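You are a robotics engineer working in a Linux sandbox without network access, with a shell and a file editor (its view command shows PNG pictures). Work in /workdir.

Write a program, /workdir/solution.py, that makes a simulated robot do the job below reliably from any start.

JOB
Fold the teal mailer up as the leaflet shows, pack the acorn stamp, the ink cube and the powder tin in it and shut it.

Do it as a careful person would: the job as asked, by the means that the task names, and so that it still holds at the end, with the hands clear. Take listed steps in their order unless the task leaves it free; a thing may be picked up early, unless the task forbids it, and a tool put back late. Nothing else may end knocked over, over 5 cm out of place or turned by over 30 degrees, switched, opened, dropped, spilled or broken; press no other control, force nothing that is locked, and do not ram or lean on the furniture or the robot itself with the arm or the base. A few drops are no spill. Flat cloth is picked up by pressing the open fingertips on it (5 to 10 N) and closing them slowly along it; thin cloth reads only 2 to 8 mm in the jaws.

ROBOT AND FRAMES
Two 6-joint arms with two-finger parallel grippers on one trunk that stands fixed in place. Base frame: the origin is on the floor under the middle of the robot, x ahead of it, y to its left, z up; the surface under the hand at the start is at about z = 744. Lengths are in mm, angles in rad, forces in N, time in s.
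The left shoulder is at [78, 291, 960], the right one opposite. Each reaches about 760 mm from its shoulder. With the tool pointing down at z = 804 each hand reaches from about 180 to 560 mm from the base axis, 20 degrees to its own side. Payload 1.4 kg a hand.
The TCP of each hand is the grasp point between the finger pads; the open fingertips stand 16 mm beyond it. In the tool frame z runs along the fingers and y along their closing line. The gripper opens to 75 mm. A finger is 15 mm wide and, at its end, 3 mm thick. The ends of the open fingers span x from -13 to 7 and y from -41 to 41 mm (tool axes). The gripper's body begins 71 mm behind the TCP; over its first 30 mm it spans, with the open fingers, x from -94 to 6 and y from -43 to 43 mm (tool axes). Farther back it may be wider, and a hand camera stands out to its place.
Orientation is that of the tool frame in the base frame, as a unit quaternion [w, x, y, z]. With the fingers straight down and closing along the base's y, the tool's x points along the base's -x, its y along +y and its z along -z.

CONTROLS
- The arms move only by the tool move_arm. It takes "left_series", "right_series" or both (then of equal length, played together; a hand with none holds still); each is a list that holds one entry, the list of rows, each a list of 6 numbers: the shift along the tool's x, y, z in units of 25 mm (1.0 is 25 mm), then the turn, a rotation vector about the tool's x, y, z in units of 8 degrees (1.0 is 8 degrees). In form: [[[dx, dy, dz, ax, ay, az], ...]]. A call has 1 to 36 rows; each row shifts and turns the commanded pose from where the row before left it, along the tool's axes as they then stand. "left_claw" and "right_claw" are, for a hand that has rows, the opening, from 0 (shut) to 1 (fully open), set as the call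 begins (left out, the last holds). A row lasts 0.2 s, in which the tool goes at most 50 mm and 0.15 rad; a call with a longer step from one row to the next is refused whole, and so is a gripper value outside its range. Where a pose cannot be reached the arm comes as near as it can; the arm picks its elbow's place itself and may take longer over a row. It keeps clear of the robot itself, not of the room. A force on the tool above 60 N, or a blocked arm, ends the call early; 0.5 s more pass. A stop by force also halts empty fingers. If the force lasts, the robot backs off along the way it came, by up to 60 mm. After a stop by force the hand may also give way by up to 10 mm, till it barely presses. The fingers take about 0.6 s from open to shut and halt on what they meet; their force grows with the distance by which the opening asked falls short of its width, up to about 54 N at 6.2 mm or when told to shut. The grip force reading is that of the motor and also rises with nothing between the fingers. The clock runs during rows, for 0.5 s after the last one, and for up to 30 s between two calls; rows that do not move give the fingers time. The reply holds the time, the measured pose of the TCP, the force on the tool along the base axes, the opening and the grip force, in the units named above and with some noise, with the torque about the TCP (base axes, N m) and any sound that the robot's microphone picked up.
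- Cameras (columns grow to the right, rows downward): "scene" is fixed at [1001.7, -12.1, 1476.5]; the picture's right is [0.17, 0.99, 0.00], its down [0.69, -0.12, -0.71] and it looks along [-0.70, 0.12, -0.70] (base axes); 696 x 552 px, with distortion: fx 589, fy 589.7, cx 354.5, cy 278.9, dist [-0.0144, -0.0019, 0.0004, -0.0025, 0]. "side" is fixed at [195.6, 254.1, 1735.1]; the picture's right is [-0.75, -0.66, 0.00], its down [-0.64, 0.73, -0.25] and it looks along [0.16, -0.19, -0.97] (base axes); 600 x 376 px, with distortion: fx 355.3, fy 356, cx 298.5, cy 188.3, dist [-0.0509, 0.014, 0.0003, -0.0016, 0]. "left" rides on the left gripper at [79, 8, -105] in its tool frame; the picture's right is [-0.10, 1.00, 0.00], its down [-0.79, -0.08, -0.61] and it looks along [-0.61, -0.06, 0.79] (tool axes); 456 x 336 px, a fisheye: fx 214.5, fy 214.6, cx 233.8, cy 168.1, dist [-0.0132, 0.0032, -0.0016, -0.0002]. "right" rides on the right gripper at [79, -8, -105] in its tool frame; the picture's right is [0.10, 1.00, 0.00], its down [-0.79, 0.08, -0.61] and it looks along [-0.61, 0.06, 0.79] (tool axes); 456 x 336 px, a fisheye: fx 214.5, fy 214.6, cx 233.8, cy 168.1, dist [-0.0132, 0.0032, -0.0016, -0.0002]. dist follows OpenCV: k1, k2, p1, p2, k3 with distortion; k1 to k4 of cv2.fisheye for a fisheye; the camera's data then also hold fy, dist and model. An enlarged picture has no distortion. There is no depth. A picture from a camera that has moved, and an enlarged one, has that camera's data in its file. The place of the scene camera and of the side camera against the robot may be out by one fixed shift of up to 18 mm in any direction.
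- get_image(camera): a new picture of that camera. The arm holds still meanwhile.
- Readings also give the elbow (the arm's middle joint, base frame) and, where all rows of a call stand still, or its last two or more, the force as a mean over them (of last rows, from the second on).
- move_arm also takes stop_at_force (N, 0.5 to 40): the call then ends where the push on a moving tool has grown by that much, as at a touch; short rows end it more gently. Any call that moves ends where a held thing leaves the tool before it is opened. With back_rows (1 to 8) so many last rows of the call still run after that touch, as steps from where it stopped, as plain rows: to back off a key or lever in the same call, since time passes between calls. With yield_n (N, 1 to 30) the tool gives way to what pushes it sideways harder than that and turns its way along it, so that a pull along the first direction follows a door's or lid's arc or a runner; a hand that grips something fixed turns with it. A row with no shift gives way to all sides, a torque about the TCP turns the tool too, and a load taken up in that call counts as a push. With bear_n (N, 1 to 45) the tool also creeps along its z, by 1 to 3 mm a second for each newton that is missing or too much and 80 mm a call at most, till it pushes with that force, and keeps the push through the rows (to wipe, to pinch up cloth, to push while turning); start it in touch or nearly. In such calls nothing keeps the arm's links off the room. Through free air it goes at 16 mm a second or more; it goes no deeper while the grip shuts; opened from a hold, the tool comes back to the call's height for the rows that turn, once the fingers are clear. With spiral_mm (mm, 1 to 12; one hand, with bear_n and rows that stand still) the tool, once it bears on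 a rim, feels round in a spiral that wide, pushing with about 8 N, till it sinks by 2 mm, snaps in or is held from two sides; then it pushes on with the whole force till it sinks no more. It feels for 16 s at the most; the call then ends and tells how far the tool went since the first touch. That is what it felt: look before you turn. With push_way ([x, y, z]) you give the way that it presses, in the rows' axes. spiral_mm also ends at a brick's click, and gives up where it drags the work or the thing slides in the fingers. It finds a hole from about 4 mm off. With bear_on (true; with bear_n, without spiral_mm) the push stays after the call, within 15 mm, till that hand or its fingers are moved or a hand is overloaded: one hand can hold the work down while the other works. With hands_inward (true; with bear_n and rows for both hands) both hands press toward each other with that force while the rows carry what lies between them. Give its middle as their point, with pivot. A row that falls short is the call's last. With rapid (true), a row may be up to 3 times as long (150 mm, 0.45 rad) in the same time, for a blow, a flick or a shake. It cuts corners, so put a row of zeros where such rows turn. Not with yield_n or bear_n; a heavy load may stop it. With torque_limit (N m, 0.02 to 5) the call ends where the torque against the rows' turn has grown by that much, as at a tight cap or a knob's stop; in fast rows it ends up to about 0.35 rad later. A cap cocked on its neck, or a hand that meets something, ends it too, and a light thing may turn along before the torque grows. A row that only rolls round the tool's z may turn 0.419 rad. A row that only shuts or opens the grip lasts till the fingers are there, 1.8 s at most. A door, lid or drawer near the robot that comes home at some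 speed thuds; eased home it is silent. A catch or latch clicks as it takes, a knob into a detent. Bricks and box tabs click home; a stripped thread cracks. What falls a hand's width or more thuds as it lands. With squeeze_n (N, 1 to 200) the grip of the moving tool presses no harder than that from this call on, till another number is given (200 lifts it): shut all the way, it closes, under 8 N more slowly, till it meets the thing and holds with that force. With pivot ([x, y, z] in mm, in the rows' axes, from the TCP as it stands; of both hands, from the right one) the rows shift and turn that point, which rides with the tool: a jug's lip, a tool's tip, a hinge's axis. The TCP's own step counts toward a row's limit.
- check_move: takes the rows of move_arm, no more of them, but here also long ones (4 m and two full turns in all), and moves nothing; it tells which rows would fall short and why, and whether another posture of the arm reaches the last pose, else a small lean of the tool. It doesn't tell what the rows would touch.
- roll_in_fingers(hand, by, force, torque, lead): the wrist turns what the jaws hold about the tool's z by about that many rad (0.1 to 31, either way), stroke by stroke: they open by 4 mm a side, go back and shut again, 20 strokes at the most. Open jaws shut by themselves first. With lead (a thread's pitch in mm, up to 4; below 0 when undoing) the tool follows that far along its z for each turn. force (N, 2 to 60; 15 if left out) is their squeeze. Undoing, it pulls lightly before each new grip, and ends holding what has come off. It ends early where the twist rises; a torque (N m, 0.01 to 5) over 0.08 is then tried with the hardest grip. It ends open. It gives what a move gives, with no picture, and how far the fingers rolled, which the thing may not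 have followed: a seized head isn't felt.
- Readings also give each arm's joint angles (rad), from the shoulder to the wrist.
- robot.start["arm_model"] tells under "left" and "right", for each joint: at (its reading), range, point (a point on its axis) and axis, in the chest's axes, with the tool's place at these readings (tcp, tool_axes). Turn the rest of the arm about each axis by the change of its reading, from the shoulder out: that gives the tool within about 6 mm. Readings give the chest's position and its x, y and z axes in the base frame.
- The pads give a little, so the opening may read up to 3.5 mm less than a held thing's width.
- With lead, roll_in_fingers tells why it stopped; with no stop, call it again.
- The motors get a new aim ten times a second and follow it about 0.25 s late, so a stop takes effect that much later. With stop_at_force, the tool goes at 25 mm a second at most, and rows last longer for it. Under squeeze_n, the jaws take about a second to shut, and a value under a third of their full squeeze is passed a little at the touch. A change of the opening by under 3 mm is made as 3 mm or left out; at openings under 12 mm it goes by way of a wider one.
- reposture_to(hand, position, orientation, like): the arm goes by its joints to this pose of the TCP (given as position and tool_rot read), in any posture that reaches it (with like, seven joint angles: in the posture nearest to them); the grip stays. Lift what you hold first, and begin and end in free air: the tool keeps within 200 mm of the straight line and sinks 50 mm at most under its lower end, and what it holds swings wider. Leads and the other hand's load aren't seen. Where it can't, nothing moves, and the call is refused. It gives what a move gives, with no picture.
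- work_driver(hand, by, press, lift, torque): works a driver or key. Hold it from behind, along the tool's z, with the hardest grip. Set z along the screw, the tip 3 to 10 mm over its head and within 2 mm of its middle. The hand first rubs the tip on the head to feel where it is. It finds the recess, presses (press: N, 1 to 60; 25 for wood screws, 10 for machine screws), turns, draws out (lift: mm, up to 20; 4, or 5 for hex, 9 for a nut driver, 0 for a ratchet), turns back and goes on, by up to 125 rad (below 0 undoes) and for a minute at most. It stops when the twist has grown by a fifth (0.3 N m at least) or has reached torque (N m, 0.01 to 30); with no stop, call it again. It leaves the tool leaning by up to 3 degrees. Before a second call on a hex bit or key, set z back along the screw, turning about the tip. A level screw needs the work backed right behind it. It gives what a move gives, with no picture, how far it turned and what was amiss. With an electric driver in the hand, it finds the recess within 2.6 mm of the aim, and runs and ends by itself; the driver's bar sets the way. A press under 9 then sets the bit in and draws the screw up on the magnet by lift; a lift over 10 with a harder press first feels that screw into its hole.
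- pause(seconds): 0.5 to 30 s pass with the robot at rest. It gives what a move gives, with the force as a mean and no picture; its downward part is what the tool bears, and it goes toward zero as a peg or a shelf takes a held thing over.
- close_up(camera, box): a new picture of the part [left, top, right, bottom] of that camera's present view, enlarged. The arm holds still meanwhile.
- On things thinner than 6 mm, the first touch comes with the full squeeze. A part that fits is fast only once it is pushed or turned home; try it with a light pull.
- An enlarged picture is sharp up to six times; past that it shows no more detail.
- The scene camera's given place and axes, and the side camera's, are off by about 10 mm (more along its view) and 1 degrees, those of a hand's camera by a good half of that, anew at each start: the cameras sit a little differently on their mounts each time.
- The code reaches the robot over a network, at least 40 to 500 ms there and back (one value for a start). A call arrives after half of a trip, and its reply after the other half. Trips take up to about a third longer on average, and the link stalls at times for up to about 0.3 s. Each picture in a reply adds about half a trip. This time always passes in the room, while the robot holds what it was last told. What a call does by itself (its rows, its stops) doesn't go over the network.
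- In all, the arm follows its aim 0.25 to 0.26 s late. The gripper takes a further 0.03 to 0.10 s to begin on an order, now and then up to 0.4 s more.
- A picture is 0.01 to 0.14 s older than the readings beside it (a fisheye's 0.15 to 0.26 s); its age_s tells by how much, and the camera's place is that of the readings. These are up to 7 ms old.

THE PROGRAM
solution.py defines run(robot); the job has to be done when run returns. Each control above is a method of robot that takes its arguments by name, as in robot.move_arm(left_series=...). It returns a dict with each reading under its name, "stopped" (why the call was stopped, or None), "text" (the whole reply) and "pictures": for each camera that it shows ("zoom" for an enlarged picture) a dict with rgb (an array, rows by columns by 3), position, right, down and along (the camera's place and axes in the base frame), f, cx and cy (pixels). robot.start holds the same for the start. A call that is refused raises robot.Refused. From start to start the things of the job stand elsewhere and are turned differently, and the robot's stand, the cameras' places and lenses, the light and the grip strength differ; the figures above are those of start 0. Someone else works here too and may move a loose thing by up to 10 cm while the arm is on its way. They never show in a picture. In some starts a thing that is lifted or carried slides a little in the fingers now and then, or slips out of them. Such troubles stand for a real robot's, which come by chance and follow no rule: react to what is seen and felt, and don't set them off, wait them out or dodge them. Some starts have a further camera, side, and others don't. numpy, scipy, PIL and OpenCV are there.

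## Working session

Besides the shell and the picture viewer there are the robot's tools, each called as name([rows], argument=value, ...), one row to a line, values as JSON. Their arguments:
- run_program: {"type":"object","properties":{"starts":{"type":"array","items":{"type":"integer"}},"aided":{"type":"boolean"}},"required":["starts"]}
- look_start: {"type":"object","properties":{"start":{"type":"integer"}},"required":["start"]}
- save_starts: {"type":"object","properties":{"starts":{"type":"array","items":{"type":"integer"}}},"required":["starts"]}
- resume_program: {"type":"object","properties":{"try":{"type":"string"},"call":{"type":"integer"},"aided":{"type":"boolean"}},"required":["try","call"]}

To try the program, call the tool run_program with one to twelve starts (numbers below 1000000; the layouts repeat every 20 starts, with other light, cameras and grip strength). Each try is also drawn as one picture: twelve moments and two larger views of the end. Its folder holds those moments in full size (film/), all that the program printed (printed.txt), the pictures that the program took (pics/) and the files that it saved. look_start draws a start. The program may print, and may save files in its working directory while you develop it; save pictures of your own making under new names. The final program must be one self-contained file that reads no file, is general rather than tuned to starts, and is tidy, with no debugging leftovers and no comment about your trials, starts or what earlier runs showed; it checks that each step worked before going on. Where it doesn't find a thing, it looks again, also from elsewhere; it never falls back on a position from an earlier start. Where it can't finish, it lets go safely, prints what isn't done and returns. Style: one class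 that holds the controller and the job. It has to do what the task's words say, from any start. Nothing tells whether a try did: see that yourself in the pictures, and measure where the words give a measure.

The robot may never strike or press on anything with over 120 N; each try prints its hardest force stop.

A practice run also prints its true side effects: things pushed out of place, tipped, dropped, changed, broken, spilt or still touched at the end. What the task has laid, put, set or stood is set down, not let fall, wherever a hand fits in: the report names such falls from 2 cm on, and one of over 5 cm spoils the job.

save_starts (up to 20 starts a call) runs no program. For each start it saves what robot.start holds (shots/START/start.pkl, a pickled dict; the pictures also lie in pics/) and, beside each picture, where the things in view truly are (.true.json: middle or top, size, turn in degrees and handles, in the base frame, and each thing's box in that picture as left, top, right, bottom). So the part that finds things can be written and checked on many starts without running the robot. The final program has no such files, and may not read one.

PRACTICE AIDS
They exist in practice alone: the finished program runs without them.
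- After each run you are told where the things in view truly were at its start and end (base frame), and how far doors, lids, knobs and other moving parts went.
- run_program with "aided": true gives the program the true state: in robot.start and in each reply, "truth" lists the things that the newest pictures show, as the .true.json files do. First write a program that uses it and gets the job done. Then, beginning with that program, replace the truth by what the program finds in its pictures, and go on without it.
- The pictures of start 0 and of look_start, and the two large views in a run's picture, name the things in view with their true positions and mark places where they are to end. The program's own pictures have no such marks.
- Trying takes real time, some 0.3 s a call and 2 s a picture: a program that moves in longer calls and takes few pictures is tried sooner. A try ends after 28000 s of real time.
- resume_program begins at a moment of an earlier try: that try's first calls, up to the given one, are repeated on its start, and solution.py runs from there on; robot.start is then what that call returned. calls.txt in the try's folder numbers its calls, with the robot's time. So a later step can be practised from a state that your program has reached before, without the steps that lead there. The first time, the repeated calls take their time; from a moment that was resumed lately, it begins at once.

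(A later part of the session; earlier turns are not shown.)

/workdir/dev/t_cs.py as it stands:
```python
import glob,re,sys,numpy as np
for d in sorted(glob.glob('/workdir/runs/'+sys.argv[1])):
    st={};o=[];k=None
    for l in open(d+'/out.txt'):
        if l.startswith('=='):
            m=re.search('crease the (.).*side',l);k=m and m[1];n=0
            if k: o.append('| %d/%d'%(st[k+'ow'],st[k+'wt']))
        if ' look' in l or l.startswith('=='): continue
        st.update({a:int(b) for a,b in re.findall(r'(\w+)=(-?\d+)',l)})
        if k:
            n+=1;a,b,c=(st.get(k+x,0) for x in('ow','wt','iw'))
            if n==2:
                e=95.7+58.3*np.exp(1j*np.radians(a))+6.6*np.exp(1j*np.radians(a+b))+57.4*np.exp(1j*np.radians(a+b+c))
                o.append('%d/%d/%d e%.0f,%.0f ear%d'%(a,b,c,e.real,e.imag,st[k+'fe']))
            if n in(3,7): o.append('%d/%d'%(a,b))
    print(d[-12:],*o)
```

```bash
cd /workdir && python dev/t_cs.py '100_*'; for d in runs/100_*; do echo ${d#*start} $(tail -n 14 $d/out.txt | grep -o ' rlw=[0-9]*\| [lr]wt=[0-9]*\| [AIP][xzt]=[-0-9]*' | tr -d '\n') rolls $(sed -n '/^== 10/,/^== 11/p;/^== 13/,/^== 14/p' $d/out.txt | grep -c '#'); grep -n 'STOP.*force\|TROUBLE' $d/out.txt | cut -c1-140; done
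```

```text
100_start192
100_start193 | 32/53 25/109/16 e94,58 ear88 17/113 14/131 | 32/46 27/114/9 e93,59 ear88 20/117 12/138
100_start194 | 34/46 32/114/5 e89,62 ear88 26/118 16/132 | 31/47 31/116/4 e90,61 ear87 24/120 11/137
100_start197 | 32/52 29/111/10 e92,61 ear87 26/113 7/126 | 32/49 34/113/7 e87,61 ear88 25/117 28/71
100_start199 | 35/52 26/117/6 e94,59 ear87 21/120 14/138 | 32/47 32/115/5 e89,61 ear86 24/119 14/139
100_start224 | 27/53 22/115/10 e97,58 ear90 16/119 26/77 | 33/44 27/85/8 e116,82 ear89 23/85 13/103
100_start227 | 29/52 23/118/6 e96,58 ear88 18/121 9/143 | 33/45 33/117/3 e88,61 ear87 27/120 14/134
100_start229 | 31/48 28/117/4 e93,61 ear87 24/120 9/138 | 31/43 31/117/3 e90,61 ear87 24/120 9/137
192 lwt=53 lwt=50 lwt=48 lwt=50 lwt=48 rolls 0
248:  STOP 243 stopped in row 10 (right hand): the force on the tool passed its limit at 60 N (the readings are from after the stop); the co
249:  STOP 246 stopped in row 10 (right hand): the force on the tool passed its limit at 62 N (the readings are from after the stop); the co
251:TROUBLE 248 stopped in row 10 (right hand): the force on the tool passed its limit at 62 N (the readings are from after the stop); the c
316:TROUBLE 313 the side's edge doesn't come up
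381:TROUBLE 378 the side's edge doesn't come up
193 rwt=94 rlw=88 lwt=94 Ax=-44 Az=11 Ix=5 Iz=10 Px=49 Pz=10 rolls 34
194 rwt=86 lwt=88 rlw=89 Ax=42 Az=11 Ix=-4 Iz=10 Px=-51 Pz=10 rolls 39
197 rwt=84 rlw=90 lwt=83 Ax=-49 Az=11 Ix=-5 Iz=10 Px=46 Pz=10 rolls 34
199 rwt=94 lwt=94 rlw=90 Ax=46 Az=12 Iz=11 Px=-47 Pz=10 rolls 34
224 rlw=89 rwt=84 lwt=81 Ax=-47 Az=11 Iz=10 Px=47 Pz=11 rolls 34
227 rwt=94 rlw=88 lwt=95 Ax=38 Az=12 Ix=-6 Iz=11 Px=-57 Pz=11 rolls 34
229 lwt=82 rwt=93 rlw=88 Ax=-51 Az=11 Ix=-7 Iz=10 Px=42 Pz=10 rolls 39
```

```bash
cd /workdir; ls; ls dev; sed -n 1,60p runs/100_start192/out.txt | cut -c1-260
```

```text
dev
pics
runs
shots
solution.py
start0
v
__pycache__
a_cal.py
a_cal2.py
col.py
devmode
dry.py
e1.py
ed.py
exp.py
exp_full.py
exp_plain.py
feas.py
final
final_84.py
final_96.py
fit2.py
fitcol.py
hook.py
job.py
job_E.py
job_old1.py
job_old2.py
job_old3.py
kin.py
l
lib.py
maxf.py
mm.py
mont.py
o
reach.py
rect.py
relook.py
rg.py
s
showlog.py
sim.py
sol.py
sol_100.py
sol_60.py
sol_65.py
sol_69.py
sol_71.py
sol_73.py
sol_75.py
sol_80.py
sol_82.py
sol_86.py
sol_92.py
sol_94.py
sol_96.py
stiff.py
stub.py
t_block.py
t_bp.py
t_cal.py
t_corner.py
t_cs.py
t_cs2.py
t_f.py
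t_fin.py
t_h.py
t_it.py
t_it2.py
t_k.py
t_k2.py
t_needle.py
t_off.py
t_reach.py
t_sh.py
t_side.py
t_sv.py
t_tuck.py
t_w.py
t_wing.py
t_x.py
top.py
vis.py
== 0 find the mailer, from call 0
 691#1 R 469 -80 194 e -1 0 2 F 0 -2 -1 g75 | X=387 Y=248 Z=747 yaw=-73
 693#2 L -1 10 178 e -1 0 0 F -2 -3 -2 g75 | 
 696 look1 L 0.97  d -25 8 5 -2 tip 11 15 -14
 685#5 L -64 -3 131 e -1 -1 1 F 1 2 0 g75 | 
 688 look2 L 0.97  d 6 5 -15 -1 tip 0 -10 7
 685#8 L -132 17 82 e -1 0 2 F 2 -3 0 g75 | 
 688 look3 L 0.94  d -2 0 2 2 tip 3 7 1
 685#10 L -130 21 80 e -1 0 0 F 0 3 0 g75 | 
 688 look4 L 0.95  d 0 0 4 -1 tip 2 1 -2
 685#12 L -65 -53 80 e -1 0 0 F 0 0 0 g75 | 
 688 look5 L 0.97  d -5 2 -3 0 tip 1 10 2
 685#14 L -48 47 69 e -1 0 -1 F 0 -4 0 g75 | 
 688 look6 L 0.96  d -1 0 0 0 tip 0 0 0
 701#16 L -163 -16 199 e 2 1 0 F 0 -3 -2 g75 | 
 685#17 R 49 -39 129 e -2 -1 -1 F 6 -6 -1 g75 GIVE 0 6 | 
 688 look7 R 0.98  d 5 6 2 1 tip -1 -20 -15
 685#20 R 116 -60 79 e -1 0 -1 F -2 4 -2 g75 | 
 688 look8 R 0.97  d -1 0 1 -1 tip 2 2 0
 685#22 R 117 -58 79 e -1 1 -1 F 3 -2 0 g75 | 
 688 look9 R 0.97  d 0 0 1 0 tip -1 0 -1
 685#24 R 22 -80 78 e 1 1 -2 F 7 -4 0 g75 GIVE 0 15 | 
 688 look10 R 0.96  d 0 0 1 0 tip 2 0 -1
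 685#26 R 65 9 67 e -1 -1 -3 F -5 8 0 g75 GIVE 0 11 | 
 688 look11 R 0.97  d 0 0 0 0 tip 0 0 -1
   X=387 Y=248 Z=747 yaw=-73
== 1 lay the mailer out, from call 28
 1261#29 R 451 -85 148 e 0 0 -2 F 1 5 1 g75 | 
   find 12 acorn stamp 0.93 575 -151 49 41 a45 585 -158
   find 13 ink cube None 540 -105
   find 14 powder tin 0.75 490 -42 44 44 aNone 504 -46
 1261#31 R 517 -35 147 e -3 -1 -3 F 0 2 0 g75 | 
   find 15 acorn stamp 0.84 577 -155 49 40 a45 585 -158
   find 16 ink cube 0.92 530 -102 35 36 a30 540 -105
   find 17 powder tin 0.60 493 -45 44 44 aNone 504 -46
 761#33 L -160 -19 195 e 1 1 0 F -1 2 1 g75 | 
 764#34 R 303 -120 169 e 1 0 -1 F 0 -5 -2 g0 GIVE 0 10 | 
 764#36 R 331 -35 170 e 1 0 0 F -1 6 0 g0 GIVE 0 6 | 
 761#38 R 506 -238 191 e 1 1 -3 F 2 4 2 g0 | 
 764#39 L 121 -55 169 e -1 5 -1 F -4 -5 -2 g0 GIVE 0 6 | 
 764#41 L 148 23 170 e -2 -2 0 F 4 4 1 g0 | 
 764#43 L -67 7 169 e 2 5 -1 F -2 -5 -2 g0 | 
 764#45 L -40 87 169 e 0 -1 -1 F 0 0 0 g0 | 
   place 370 254 -72 -> 370 210 -84 room [22.8]
 810#47 R 506 -238 191 e 1 1 -3 F 0 2 1 g0 | 
 818#48 L -134 129 59 e 1 2 1 F 0 -4 1 g0 | 
 819 look18 L 0.94  d 4 1 1 0 tip -1 -6 1
 820#50 L -135 127 8 e 0 1 2 F 1 -1 1 g0 | 
 821#51 L -105 121 -5 e 2 3 -3 F -3 -1 3 g0 | X=389 Y=243 yaw=-75
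 824#52 L -78 122 -4 e 8 3 -2 F 0 6 3 g0 | X=391 Y=229 yaw=-79
 824#53 L -57 123 -5 e 8 3 -3 F -1 -3 2 g0 | Y=214 yaw=-82
 824#54 L -34 122 -6 e 9 2 -4 F -2 -3 2 g0 | Y=199 yaw=-86
 785#55 L -37 123 -5 e 13 4 -3 F 2 6 1 g0 | 
 785#56 L -38 122 -5 e 17 6 -3 F 3 5 3 g0 | 
 785#57 L -39 121 -5 e 20 6 -3 F 3 5 5 g0 | 
 786#58 L -32 122 -5 e 11 2 -3 F -2 -4 1 g0 | Y=197
 828#59 L -44 120 105 e 0 0 -3 F 0 -2 -2 g0 | X=389
 830 look19 L 0.95  d 10 -2 1 -4 tip -11 -17 1
 810#61 R 493 -135 190 e 0 0 -2 F 0 0 0 g0 | 
 818#62 L 137 125 61 e 2 -1 0 F 1 2 0 g0 | 
```

```bash
cd /workdir; grep -n '^== ' runs/100_start192/out.txt; sed -n 215,275p runs/100_start192/out.txt | cut -c1-330
```

```text
1:== 0 find the mailer, from call 0
27:== 1 lay the mailer out, from call 28
72:== 2 raise the front wall, from call 73
114:== 3 raise the back wall, from call 113
138:== 4 crease the front wall, from call 137
162:== 5 fold the right ears, from call 160
192:== 6 fold the left ears, from call 189
222:== 7 square the walls, from call 218
232:== 8 raise the left side, from call 227
 1054 look40 L 0.93  d -2 -1 0 0 tip 0 2 0 lbe=85(90) rbe=91(87)
 1055#213 L -110 -93 14 e -5 9 0 F -1 3 -1 g0 | lfe=-33
 1057#214 L -105 -20 25 e 3 1 1 F -1 -1 -1 g0 | fw=89 lfe=82
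 1057#215 L -56 -48 23 e 1 -6 -1 F -2 2 -1 g0 | fw=82 lfe=169
 1078#216 L -112 -22 25 e 5 5 2 F -1 2 0 g0 | lfe=88
 1079#217 L -157 -1 68 e 3 -1 -2 F 1 -2 0 g0 | 
   fw=82 rfe=89 lfe=88 bw=73 rbe=87 lbe=90 l=-23 X=404 Y=202 Z=747 yaw=-85
== 7 square the walls, from call 218
 1085#219 L -74 -92 41 e 1 -2 -1 F 0 1 -2 g0 | 
 1086#220 L -73 -59 42 e 2 -7 0 F -1 -5 1 g0 | fw=92
 1087#221 L -199 1 82 e 1 1 2 F 2 -4 0 g0 | 
 1090#222 L -190 82 59 e 0 2 -1 F 3 -4 0 g0 GIVE 0 11 | 
 1091 look41 L 0.93  d 1 3 0 0 tip 3 -2 1 lbe=84(90) rbe=92(87)
 1092#224 L -76 90 26 e 2 2 -2 F -4 6 -3 g0 GIVE 0 8 | 
 1093#225 L -76 59 29 e 2 9 1 F -1 6 -2 g0 | bw=92
 1094#226 L -187 61 78 e 3 1 -2 F -1 1 0 g0 GIVE 0 11 | 
   fw=92 rfe=89 lfe=88 bw=92 rbe=87 lbe=90 l=-23 X=404 Y=202 Z=747 yaw=-85
== 8 raise the left side, from call 227
 1105#228 L -229 -4 91 e 1 2 1 F -1 5 0 g0 GIVE 0 7 | 
 887#229 L -217 -2 61 e 1 4 2 F 0 1 1 g22 | 
 888#230 L -228 -3 25 e 1 3 1 F 3 -3 1 g22 | 
 889 look42 L 0.91  d -1 -1 0 0 tip -1 1 0 f=83(92) lfe=83(88) lbe=86(90) rbe=92(87)
 890#232 L -228 -3 8 e 1 3 1 F 1 -1 2 g22 | 
 892#233 L -214 -5 -2 e 4 1 -1 F -7 2 -1 g23 | 
 894#234 L -186 -4 50 e 4 2 -2 F -4 2 3 g22 | lwt=41 liw=18
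 896#235 L -195 0 65 e 0 3 1 F 0 1 -1 g22 | lwt=16 liw=4
 1117#236 L -226 -6 13 e -1 0 0 F 1 -2 2 g45 | 
 1118#237 L -178 -5 35 e -2 1 0 F -2 -1 0 g45 | low=6 lwt=38 liw=15
 869#238 L -173 -10 39 e -1 -2 -2 F 1 1 1 g2 | lwt=43 X=402
 1123#239 L -152 -8 72 e -1 0 -1 F 1 -8 0 g2 | low=39 lwt=30 liw=10 Y=204
 1124#240 L -151 -7 72 e 0 1 0 F -1 0 0 g34 | lwt=20 liw=6
 1125#241 L -140 -8 37 e 1 0 0 F 1 -3 0 g34 | low=37
 1126#242 L -142 -7 37 e -1 1 0 F -3 1 0 g2 | low=40 lwt=12 liw=-2
  STOP 243 stopped in row 10 (right hand): the force on the tool passed its limit at 60 N (the readings are from after the stop); the commanded pose is now the measured one
  STOP 246 stopped in row 10 (right hand): the force on the tool passed its limit at 62 N (the readings are from after the stop); the commanded pose is now the measured one
 1127#248 L -116 1 6 e 37 9 -3 F -1 1 2 g2 | bw=86 low=3 lwt=90 liw=5 X=422 Y=164 yaw=-81
TROUBLE 248 stopped in row 10 (right hand): the force on the tool passed its limit at 62 N (the readings are from after the stop); the commanded pose is now the measured one
 1611#250 L -118 1 6 e -1 0 0 F 0 -2 0 g12 | lwt=78 liw=10
 1613#251 L -107 -17 150 e -1 0 0 F 0 3 0 g12 | liw=7
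 1615#252 L -201 -70 188 e -1 -2 -2 F 0 -2 -1 g12 | low=24
 1611#253 R 63 9 7 e -1 2 2 F -2 3 1 g10 | X=418
 1613#254 R 95 -4 147 e 0 0 -2 F 0 -1 -2 g10 | 
 1615#255 R 496 -144 191 e 0 2 1 F 0 -2 -1 g10 | lwt=48
 1623#256 L -129 -22 149 e 1 -2 -1 F -1 4 0 g12 | 
 1623 look44 L 0.67/0.71/0.72  d 19 -38 0 4 tip -43 -3 0 f=78(92) lo=0(24) lt=0(48)
 1624#258 L -244 -66 189 e 1 0 -1 F 1 -1 -2 g12 | 
 1105#259 L -231 -7 91 e -1 -1 1 F 0 -4 0 g12 | 
 1106#260 R 26 1 93 e 1 1 3 F 4 -7 -1 g0 | 
 1106 look45 R 0.89  d 0 1 0 0 tip 1 0 0 lo=0(24) lt=0(48)
 1106#262 R 24 -1 21 e -1 -1 4 F 0 0 2 g0 | 
 1106#263 R 34 -12 -12 e 9 -12 -18 F 3 -4 37 g0 | 
 887#264 L -217 -7 60 e 1 -1 1 F 1 2 0 g22 | 
 888#265 L -230 -6 24 e -1 0 0 F 0 0 1 g22 | 
 889 look46 L 0.30/0.29/0.32 BAD d 0 0 0 0 tip 0 0 0 lo=0(24) lt=0(48)
 890#267 L -230 -6 8 e -1 0 1 F 0 -1 2 g22 | 
 892#268 L -195 -7 1 e 23 -1 2 F 0 2 -1 g22 | 
 894#269 L -174 -5 51 e 16 1 -1 F -1 0 -2 g22 | low=31 lwt=51
 896#270 L -182 -3 70 e 0 1 -1 F 0 0 -1 g22 | low=28
 1117#271 L -225 -5 12 e 0 1 -2 F 1 -2 1 g45 | low=24 lwt=48
 1118#272 L -173 -5 37 e 3 1 1 F -1 2 0 g45 | low=54
 869#273 L -172 -8 41 e 0 0 0 F 1 0 0 g0 | low=24
```

```bash
cd /workdir; sed -n 1040,1260p dev/sol.py
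```

```text
        self.inspect(hand)
        self.to(hand, leaning(-25 * k, 0, -Y), (200 * k, -20, 110), claw=0)
        self.hold_floor(OTHER[hand])

        def push(j, angle, clear=4, axes=None):
            along, onward = vec(k * cos(angle), -j * sin(angle), 0), vec(-k * sin(angle), -j * cos(angle), 0)
            point = vec(92.4 * k, 55 * j, np.interp(angle, [-10, 105, 166], [12, 30, 24]) + 2 * (clear > 6))
            point += (37 * along if angle > 0 else 50 * along - 13 * k * X) - clear * onward
            if axes is None:
                axes = leaning(-36 * k, np.interp(angle, [50, 120], [0, 18] if j > 0 else [10, 0]), k * X)
            return self.aim(point, axes, 2 * onward)

        def bend(j, start):
            self.to(hand, steep, (165 * k, 60 * j, 70))
            self.look(hand)
            self.go(hand, self.aim((152 * k, (70 - start) * j, 25), steep), push(j, start, 20), step=20)
            for angles in (np.linspace(start, 72, 11), np.linspace(80, 166, 9)):
                self.go(hand, *[push(j, t) for t in angles], step=12)
                if np.linalg.norm(self.lag(hand, self.aims[hand])) > 15:
                    return False
            return True

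        low, steep = leaning(-60 * k, 0, -Y), leaning(-36 * k, 0, k * X)
        self.to(hand, low, (190 * k, 90, 60))
        self.look(hand)
        self.to(hand, low, (160 * k, 115, 20))
        self.go(hand, push(1, -40, 30, low), *[push(1, t, 7, low) for t in np.linspace(-40, 85, 10)], step=12)
        self.to(hand, low, (135 * k, 70, 24), (175 * k, 70, 60), (175 * k, 60, 80))
        self.expect({hand + ' back ear': 38, 'back': 82})
        for j, start, name in ((1, 15, 'back'), (-1, -40, 'front')):
            for _ in range(3):
                if bend(j, start):
                    break
                self.to(hand, steep, (160 * k, 60 * j, 40), (160 * k, 30 * j, 75), (75 * k, 35 * j, 75))
                self.to(hand, steep, *[(75 * k, y * j, z) for y, z in ((35, 47), (62, 47), (45, 50), (45, 75))], step=12)
                start = min(start, -15)
            else:
                raise Trouble(f"the {name} ear doesn't go round")
            self.go(hand, *[push(j, t) for t in (140, 110, 80, 55)], step=15)
            self.to(hand, steep, (150 * k, 10 * j, 40), (160 * k, 0, 70))
            self.expect({f'{hand} {name} ear': 85, name: 77})

    def square_walls(self):
        """Nudges the front and back walls upright, so that the side walls pass over the ears."""
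        axes = leaning(36, 0, -X)
        self.to(LEFT, axes, (-170, -60, 45), (-130, -90, 45), (-75, -90, 42))
        self.to(LEFT, axes, (-75, -52, 42), step=12)
        self.to(LEFT, axes, (-75, -80, 42), (-150, -80, 60), (-200, 0, 80))
        self.expect({'front': 89})
        axes = leaning(68, 0, -Y)
        self.to(LEFT, axes, (-190, 80, 60))
        self.look(LEFT)
        self.to(LEFT, axes, (-150, 88, 28), (-78, 88, 28))
        self.to(LEFT, axes, (-78, 50, 28), step=12)
        self.to(LEFT, axes, (-78, 80, 28), (-150, 85, 28), (-190, 60, 80))
        self.expect({'back': 88})

    # ---- Side walls

    def raise_side(self, hand):
        """Lifts the inner wall, clamps it and the wall's top, and sets the creases above and below the outer wall."""
        k = SIDE[hand]
        way, hinge = -k * X, vec(154 * k, -6, 0)
        if self.aims[hand].force.any():
            self.unhold(hand)
        self.to(hand, leaning(0, 0, -Y), (230 * k, -6, 90))
        self.hold_floor(OTHER[hand])
        axes = leaning(-25 * k, 12, -Y)
        follow = partial(self.sweep, hand, axes, pad(axes, way, .6), hinge, way, claw=.6)

        def wall(outer, inner, radius=0, push=0):
            inward = swung(way, outer)[0]
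            point = vec(95.7 * k, -8, 0) - 58.3 * inward - radius * swung(way, inner)[0]
            return self.aim(point, leaning(k * (inner - 90), 15, -Y), push * inward)

        for tilt, push, lower in ((11, 7, 0), (9, 9, 1), (15, 6, 0), (9, 11, 2), (7, 13, 1)):
            self.lever_up(hand, hinge - lower * Z, way, 64, 56, -Y, .3, tilt, push)
            follow(82, 56, 20, 15)
            follow(64, 24, 62, 22, 1.6)
            if self.pinch(hand, wall(3, 65, 42)):
                break
        else:
            raise Trouble("the side's edge doesn't come up")
        self.go(hand, *[wall(outer, 58 + .6 * outer, 40) for outer in (30, 55, 80, 58, 35)], step=12)
        self.grip(hand, .45)
        self.go(hand, wall(38, 52, 40), wall(40, 50), step=10)
        self.grip(hand, 0)
        self.go(hand, wall(24, 70), wall(9, 90, 0, 4), wall(9, 115, 0, 4), step=8)
        self.go(hand, wall(36, 92), step=8)
        self.grip(hand, .5)
        self.shift(hand, vec(0, -21, 80))
        self.expect({hand + ' outer': 34, hand + ' top': 46, hand + ' inner': 7})

    def crease_side(self, hand):
        """Bends the wall's top and its foot further, so that the side stands like a tent.

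        The inner wall is pressed down only so far that its edge doesn't wedge against the ears.
        """
        k = SIDE[hand]

        def at(x, z, inward=0, down=0):
            return self.aim((k * x, -8, z), leaning(-10 * k, 20, -Y), vec(-k * inward, 0, -down))

        self.hold_floor(OTHER[hand])
        self.go(hand, at(200, 100), at(190, 60), claw=0)
        self.go(hand, at(150, 58, 2), at(135, 55, 4, 3), at(128, 40, 4, 6), step=8)
        for values in np.linspace((128.5, 36.5, 4.2, 6.5), (132, 16, 7, 9), 9):
            x, _, z = abs(self.tip(hand))
            if z < 8 + .8 * (149 - x):
                break
            self.go(hand, at(*values), step=8)
        self.go(hand, at(130, 40), at(130, 60), at(160, 75), step=8)
        axes = leaning(-45 * k, 20, -Y)
        self.to(hand, axes, (190 * k, -8, 60), (180 * k, -8, 12))
        follow = partial(self.sweep, hand, axes, TIP, vec(95.7 * k, -8, 0), -k * X, 60)
        follow(20, 92, 14, 2)
        follow(92, 35, 14)
        self.to(hand, axes, (190 * k, -8, 30))
        self.expect({hand + ' outer': 44, hand + ' top': 70, hand + ' inner': 6})
        self.clicks = 0

    def gather(self, hand):
        """Pushes the tent up over the ears with open fingers; says whether it went without catching."""
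        k = SIDE[hand]
        first = leaning(-45 * k, 22, -Y)
        outside = partial(self.to, hand, first, tip=pad(first, -k * X, .75), claw=.75)
        outside((230 * k, -10, 120), (215 * k, -10, 28))
        for tilt, claw, x, z in ((45, .75, 128, 28), (40, .72, 113, 37), (37, .7, 105, 39), (35, .7, 98, 40),
                                 (20, .65, 98, 35), (10, .56, 98, 30), (3, .42, 98, 28), (0, .34, 98, 22), (0, .38, 98, 14)):
            axes = leaning(-tilt * k, 15, -Y)
            self.to(hand, axes, (x * k, -5, z), tip=pad(axes, -k * X, claw), step=8, claw=claw)
            if self.load(hand) > 30:
                outside((150 * k, -10, 50), (215 * k, -10, 80), step=15)
                return False
        return True

    def draw_back_wall(self, hand):
        """Draws the back wall upright by the lid's wing."""
        k = SIDE[hand]
        self.to(hand, leaning(-68 * k, 0, -Y), (200 * k, 130, 135), (115 * k, 130, 130), claw=0)
        self.to(hand, leaning(-68 * k, 0, -Y), (115 * k, 70, 135), (115 * k, 110, 135), (200 * k, 110, 135), step=12)

    def roll_side(self, hand):
        """Gathers the tent between the fingers, squeezes its foot and strokes it down till its tabs click."""
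        k, axes = SIDE[hand], leaning(0, 15, -Y)
        if not self.clicks:
            self.hold_floor(OTHER[hand])
            if not self.gather(hand):
                self.draw_back_wall(hand)
                if not self.gather(hand):
                    raise Trouble('the side wall catches on the ears')
            holding = self.aims[OTHER[hand]]
            self.go(OTHER[hand], holding._replace(force=holding.force / 2), step=8)
            for z in (15, 30) * 3:
                if self.claw[hand] < .3:
                    self.to(hand, axes, (92.4 * k, -5, z))
                self.to(hand, axes, *[(92.4 * k, -5, z)] * 3, claw=0)
                self.grip(hand, 0, squeeze_n=10)
                self.go(hand, self.aim((92.4 * k, -5, 5), axes, -22 * Z), step=5)
                self.to(hand, axes, (92.4 * k, -5, 8), claw=.18, squeeze_n=200)
                if self.clicks:
                    break
            self.to(hand, axes, (92.4 * k, -5, 12), claw=.35)
            self.to(hand, axes, (92.4 * k, -15, 80), (200 * k, -15, 100))
        if not self.clicks:
            raise Trouble("the tabs didn't click")
        self.expect({hand + ' outer': 90, hand + ' top': 88, hand + ' inner': 92, 'front': 90, 'back': 89,
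                     hand + ' front ear': 90, hand + ' back ear': 90}, 0)

    # ---- Packing

    def find_block(self, camera, name, xs, ys, ground):
        """Finds the stamp or the ink cube as what its warm silhouettes at top and foot have in common.

        Most of the stamp is of one hue; the cube is half orange and half white.
        """
        size, coloured = BLOCKS[name]
        top, foot = (np.log(sample(camera['smooth'], project(camera, grid(xs, ys, ground + size[2] - down))) + 4)
                     for down in (0, coloured))
        warmth, redness = top @ (1, 0, -1), top @ (1, -1, 0)
        dim = np.median(np.nan_to_num(top[..., 0])) - .35
        for level, orange in product((0, .09, .18, .27, .4, .55), (np.inf, .55, .3) if name == STAMP else (np.inf,)):
            shapes = [((layer @ (1, 0, -1) > level) & (layer @ (1, -1, 0) < orange)).astype('u1') for layer in (top, foot)]
            for shape in shapes:
                for contour in cv2.findContours(shape, cv2.RETR_LIST, cv2.CHAIN_APPROX_SIMPLE)[0]:
                    if max(cv2.minAreaRect(contour)[1]) < 70:
                        cv2.fillConvexPoly(shape, cv2.convexHull(contour), 1)
            count, parts = cv2.connectedComponents((distance(distance(~np.all(shapes, 0)) > 6) <= 6).astype('u1'))
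            for part in (parts == number for number in range(1, count)):
                middle, sides, angle = cv2.minAreaRect(np.argwhere(part))
                misfit = abs(np.sort(sides)[::-1] - size[:2]).sum() + 60 * max(0, 1 - part.sum() / (np.prod(sides) + 1))
                halved = np.ptp(np.nanpercentile(redness[part], (10, 70))) > .175
                printed = np.ptp(np.nanpercentile(warmth[part], (10, 95))) > .3
                if halved == (name == CUBE) and printed and np.nanmedian(top[part, 0]) > dim:
                    yield Thing(1.1 - misfit / 30, vec(xs[0] + middle[0], ys[0] + middle[1], ground), angle, sides)

    def find_tin(self, camera, xs, ys, ground):
        """Finds the tin by its round top, which is lighter and creamier than what is round it."""
        red, _, blue = np.moveaxis(np.log(sample(camera['smooth'], project(camera, grid(xs, ys, ground + 18))) + 4), 2, 0)
        cream = cv2.blur(np.nan_to_num(red - blue), (5, 5))
        mean, square = (cv2.blur(values, (29, 29)) for values in (cream, cream ** 2))
        pale = (abs(mean - .15) < .27) & (square - mean ** 2 < .1 ** 2)
        light = red + 2.5 * cream.clip(0, .2)
        for radius in (17.5, 19, 20.5, 22):
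            inside, outside = (np.array([np.roll(light, (round(r * cos(t)), round(r * sin(t))), (0, 1))
                                         for t in range(0, 360, 15)]) for r in (radius - 3, radius + 3))
            score = cv2.blur(pale * np.sort(np.nan_to_num(inside - outside), 0)[2:12].mean(0), (3, 3))
            i, j = np.unravel_index(score.argmax(), score.shape)
            yield Thing(score[i, j], vec(xs[i], ys[j], ground), None, (44, 44))

    def find_thing(self, camera, name, around, reach):
        """The best match for a thing within `reach` of a point, or None."""
        xs, ys = (np.arange(-reach, reach + 1.) + value for value in around[:2])
        ground = self.frame()[0][2] + 5
        found = self.find_tin(camera, xs, ys, ground) if name == TIN else self.find_block(camera, name, xs, ys, ground)
        return max((thing for thing in found if thing.match > .2), key=lambda thing: thing.match, default=None)

    def scan(self, names):
        """Looks over the table for these things, from as many places as it takes; says whether all were seen."""
        found = {}
        for x, y, lean in ((430, -200, -5), (500, -250, 22), (340, -130, -15), (500, -80, 25), (360, -330, -12)):
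```

```bash
cd /workdir; sed -n 270,480p dev/sol.py
```

```text
    def corrected(self, hand, tcp, axes, jacobian):
        error = self.error_basis(hand, tcp, axes, jacobian) @ self.estimate[ERRORS[hand]]
        return tcp + error[:3], rot(error[3:]) @ axes

    def pose(self, hand):
        """Where the tool truly is."""
        return self.corrected(hand, *self.read_pose(hand), self.chain(hand, self.joints(hand))[2])

    def frame(self):
        place = self.estimate[PLACE]
        return place[:3].copy(), rot(place[3] * Z)

    def tip(self, hand):
        """Where the point of the tool that was last aimed has got to, in the mailer's frame."""
        (tcp, axes), (origin, turn) = self.pose(hand), self.frame()
        return (tcp + axes @ self.aims[hand].tip - origin) @ turn

    def lag(self, hand, aim):
        """What is missing from there to an aim, in the base frame."""
        origin, turn = self.frame()
        return aim.point - origin - turn @ self.tip(hand)

    # ---- Moving

    def aim(self, point, axes, force=ZERO, tip=TIP):
        """An aim in the mailer's frame: the tool's point `tip` is at `point` and pushes with `force`."""
        origin, turn = self.frame()
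        return Aim(origin + turn @ point, turn @ axes, tip, turn @ force)

    def solve(self, hand, aim):
        """The pose to command for an aim, so that the soft joints give its force.

        The point is met; the tool's lean gives way to the joints' ends, the other arm, the base plate and the table.
        """
        q, (low, high), margin = self.posture[hand], self.arms[hand]['range'].T, self.margin
        things = np.reshape([thing.foot for thing in self.things.values()], (-1, 3))
        others = np.vstack([self.balls(OTHER[hand], self.wound[OTHER[hand]])[0], self.arms[hand]['point'][1]])
        berths = np.r_[BULK[:, 4] + 26 + margin, 75 + margin, [42] * len(things), 35 + margin, 112]
        for stride in np.geomspace(8, .003, 36).clip(0, .2):
            read = self.chain(hand, q)
            tcp, axes = self.corrected(hand, *read)
            jacobian = carry(axes @ aim.tip) @ read[2]
            twist = aim.force @ jacobian[:3] / STIFFNESS
            wound = q + twist / max(1, abs(twist).max() / .31)
            over = wound - np.clip(wound, low + .02 + margin / 200, high - .02 - margin / 200)
            middles, levers = self.balls(hand, wound)
            off_plate = np.maximum(middles - (140, 0, 850), 1) * (1, 0, 1)
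            unwound = (middles + (q - wound) @ levers)[:, None]
            away = np.hstack([middles[:, None] - others, unwound - things, off_plate[:, None],
                              (unwound - self.frame()[0] + 100) * Z])
            short = BULK[:, 4:] + berths - np.linalg.norm(away, axis=2)
            near = np.nonzero(short > 0)
            rows = [jacobian[:3], 20 * jacobian[3:], 300 * np.diag(over != 0), 3 * np.eye(6),
                    np.einsum('nk,njk->nj', unit(away[near]), levers[near[0]])]
            misses = [aim.point - tcp - axes @ aim.tip, 20 * rotvec(aim.axes @ axes.T), -300 * over, np.zeros(6),
                      short[near]]
            step = np.linalg.lstsq(np.vstack(rows), np.concatenate(misses), rcond=None)[0]
            q = q + step * min(1, stride / (abs(step).max() + 1e-9))
            if abs(step).max() < 1e-3:
                break
        self.posture[hand], self.wound[hand] = q, np.clip(wound, low, high)
        return self.links(hand, self.wound[hand])[2:]

    def route(self, hand, aims, step):
        """Aims in small steps on the way through these; the roll takes the way that the wrist allows."""
        def tilt_and_roll(aim):
            tilt = cross(-Z) @ aim.axes[:, 2]
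            tilt = unit(tilt) * np.arctan2(np.linalg.norm(tilt), -aim.axes[2, 2])
            camera, home = rot(-tilt) @ aim.axes[:, 0], self.arms[hand]['point'][0] - aim.point
            easy = np.arctan2(-home[1], -home[0]) + np.pi
            return np.r_[tilt[:2], easy + (np.arctan2(camera[1], camera[0]) - easy + np.pi) % (2 * np.pi) - np.pi]

        steps = []
        for goal in aims:
            start = self.aims[hand]
            a, b = tilt_and_roll(start), tilt_and_roll(goal)
            length = np.linalg.norm(goal.point - start.point)
            count = 1 + int(max(length / step, np.linalg.norm(b - a) / .115))
            for t in np.arange(1, count + 1) / count:
                turn = a + (b - a) * t
                between = Aim(*(u + (v - u) * t for u, v in zip(start, goal)))
                steps.append(between._replace(axes=rot([*turn[:2], 0]) @ rot(turn[2] * Z) @ np.diag([1., -1, -1])))
            self.aims[hand] = goal
        return steps

    def spread_out(self, goals, step):
        """Puts poses between these, so that no row is too long. Gives each with the number of the goal it leads to."""
        poses, last = [], self.command
        for number, goal in enumerate(goals):
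            ways = {hand: (p - last[hand][0], rotvec(r @ last[hand][1].T)) for hand, (p, r) in goal.items()}
            count = 1 + int(max(max(np.linalg.norm(shift) / (1.4 * step), np.linalg.norm(turn) / .14)
                                for shift, turn in ways.values()))
            for t in np.arange(1, count + 1) / count:
                poses.append((number, {hand: (last[hand][0] + shift * t, rot(turn * t) @ last[hand][1])
                                       for hand, (shift, turn) in ways.items()}))
            last = goal
        return poses

    def take_in(self, reply):
        self.readings = reply
        self.clicks += ''.join(re.findall('heard:.*', reply['text'])).count('click')

    def send(self, poses, options):
        arguments = dict(options)
        for hand in poses[0]:
            rows = []
            for pose in poses:
                (p, r), (p1, r1) = self.command[hand], pose[hand]
                rows.append(np.r_[(p1 - p) @ r / 25, np.degrees(rotvec(r.T @ r1)) / 8].tolist())
                self.command[hand] = pose[hand]
            arguments.update({hand + '_series': [rows], hand + '_claw': float(self.claw[hand])})
        try:
            self.take_in(self.robot.move_arm(**arguments))
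        except self.robot.Refused as refusal:
            return f'refused: {refusal}'
        return self.readings['stopped'] or ''.join(re.findall(r'\w+ hand out of reach.*', self.readings['text']))

    def anchor(self, hand):
        """Commands a hand to where it is, since rows count from a command that a stop leaves unknown."""
        self.command[hand], self.posture[hand] = self.read_pose(hand), self.joints(hand)
        position, orientation, like = (list(self.readings[hand + key]) for key in ('_position', '_tool_rot', '_joint angles'))
        self.adrift.add(hand)
        with suppress(self.robot.Refused):
            self.take_in(self.robot.reposture_to(hand=hand, position=position, orientation=orientation, like=like))
            self.adrift.remove(hand)

    def move(self, aims, step=30, claws=None, **options):
        """Takes each hand of `aims` through its list, at about `step` mm a row.

        Where an arm falls short, it goes on with wider margins. Where card leaves the fingers, or a jolt goes
        through the hand that holds the mailer down, it just goes on.
        """
        self.claw.update(claws or {})
        for hand in self.adrift & set(aims):
            if not self.aims[hand].force.any():
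                self.anchor(hand)
        routes = {hand: self.route(hand, aims[hand], step) for hand in aims}
        rest, kept, self.margin = range(max(map(len, routes.values()))), {}, max(0, self.margin - 2)
        for number in range(8):
            todo = self.spread_out([kept | {hand: self.solve(hand, route[min(i, len(route) - 1)])
                                            for hand, route in routes.items()} for i in rest], step)
            while todo and not (stop := self.send([pose for _, pose in todo[:36]], options)):
                del todo[:36]
            if not todo:
                return
            rest = rest[todo[min(int(re.search(r'[1-9]\d*|$', stop).group() or 1), len(todo)) - 1][0]:]
            if self.readings['stopped']:
                kept, options = dict(self.command), {}
            for hand in HANDS if self.readings['stopped'] else aims:
                self.anchor(hand)
            self.margin = min(22, self.margin + 5 * ('out of reach' in stop))
            jolt = number == 0 and any(f'({hand} hand): the force' in stop for hand in HANDS if hand not in aims)
            if not (jolt or re.search('held thing|out of reach', stop)):
                break
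        raise Trouble(stop)

    def go(self, hand, *aims, step=30, claw=None, **options):
        self.move({hand: aims}, step, None if claw is None else {hand: claw}, **options)

    def to(self, hand, axes, *points, tip=TIP, **options):
        self.go(hand, *[self.aim(point, axes, tip=tip) for point in points], **options)

    def shift(self, hand, *shifts, **options):
        """Stops pushing and goes to these offsets from the last aim."""
        aim, turn = self.aims[hand], self.frame()[1]
        self.go(hand, *[aim._replace(point=aim.point + turn @ shift, force=ZERO) for shift in shifts], **options)

    def grip(self, hand, claw, **options):
        self.go(hand, *[self.aims[hand]] * 3, claw=claw, **options)

    def park(self, *hands):
        self.move({hand: [Aim(vec(300, 50 - 350 * SIDE[hand], 934), leaning(0, 0, -X), TIP, ZERO)] for hand in hands})

    # ---- Seeing the mailer

    def picture(self, hand, box=None):
        """A new picture of a hand's camera, whose place is corrected for its mount and for the arm's errors."""
        if box is None:
            camera = self.robot.get_image(camera=hand)['pictures'][hand]
        else:
            camera = self.robot.close_up(camera=hand, box=box)['pictures']['zoom']
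        (read, read_axes), (tcp, axes) = self.read_pose(hand), self.pose(hand)
        camera = shifted(dict(camera, name=hand), np.kron(np.eye(2), read_axes) @ self.mount[hand])
        place = tcp + axes @ read_axes.T @ (camera['position'] - read)
        return shifted(camera, np.r_[place - camera['position'], rotvec(axes @ read_axes.T)])

    def finger_hull(self, camera, hand, side, sections):
        tcp, axes = self.pose(hand)
        corners = [(x, side * (y + self.gap(hand) / 2), z) for z, least, *ys in sections for x in (least, 6.7) for y in ys]
        return cv2.convexHull(np.round(16 * project(camera, tcp + corners @ axes.T)).astype('i4'))

    def find_mount(self, hand):
        """Finds how the hand's camera sits on its mount from where it sees the open fingertips."""
        camera = self.picture(hand, [140, 95, 325, 235])
        tcp, axes = self.pose(hand)
        light = np.log(camera['rgb'][..., 1:].astype('f4').sum(2) + 20)
        tips = tcp + [(6.7, side * (self.gap(hand) / 2 + 1), 16) for side in (-1, 1)] @ axes.T
        seen = project(camera, tips)
        for side, pixel in zip((-1, 1), seen):
            shape = np.zeros(light.shape, 'u1')
            cv2.fillConvexPoly(shape, self.finger_hull(camera, hand, side, FINGER[:2]), 255, cv2.LINE_AA, 4)
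            shape = shape.astype('f4')
            u, v = np.round(pixel).astype(int)
            pattern = cv2.getRectSubPix(cv2.GaussianBlur(shape, (0, 0), 2.5) - shape, (61, 61), (int(u), int(v)))
            match = cv2.getRectSubPix(cv2.filter2D(light, -1, pattern - pattern.mean()), (151, 151), (int(u), int(v)))
            match = cv2.resize(match, None, fx=4, fy=4, interpolation=cv2.INTER_CUBIC)
            pixel += (np.array(cv2.minMaxLoc(match)[3]) + .5) / 4 - 75.5
        to_base = np.kron(np.eye(2), axes)
        spread = vec(8, 8, 8, .01, .01, .01)
        self.mount[hand] += spread * least_squares(
```

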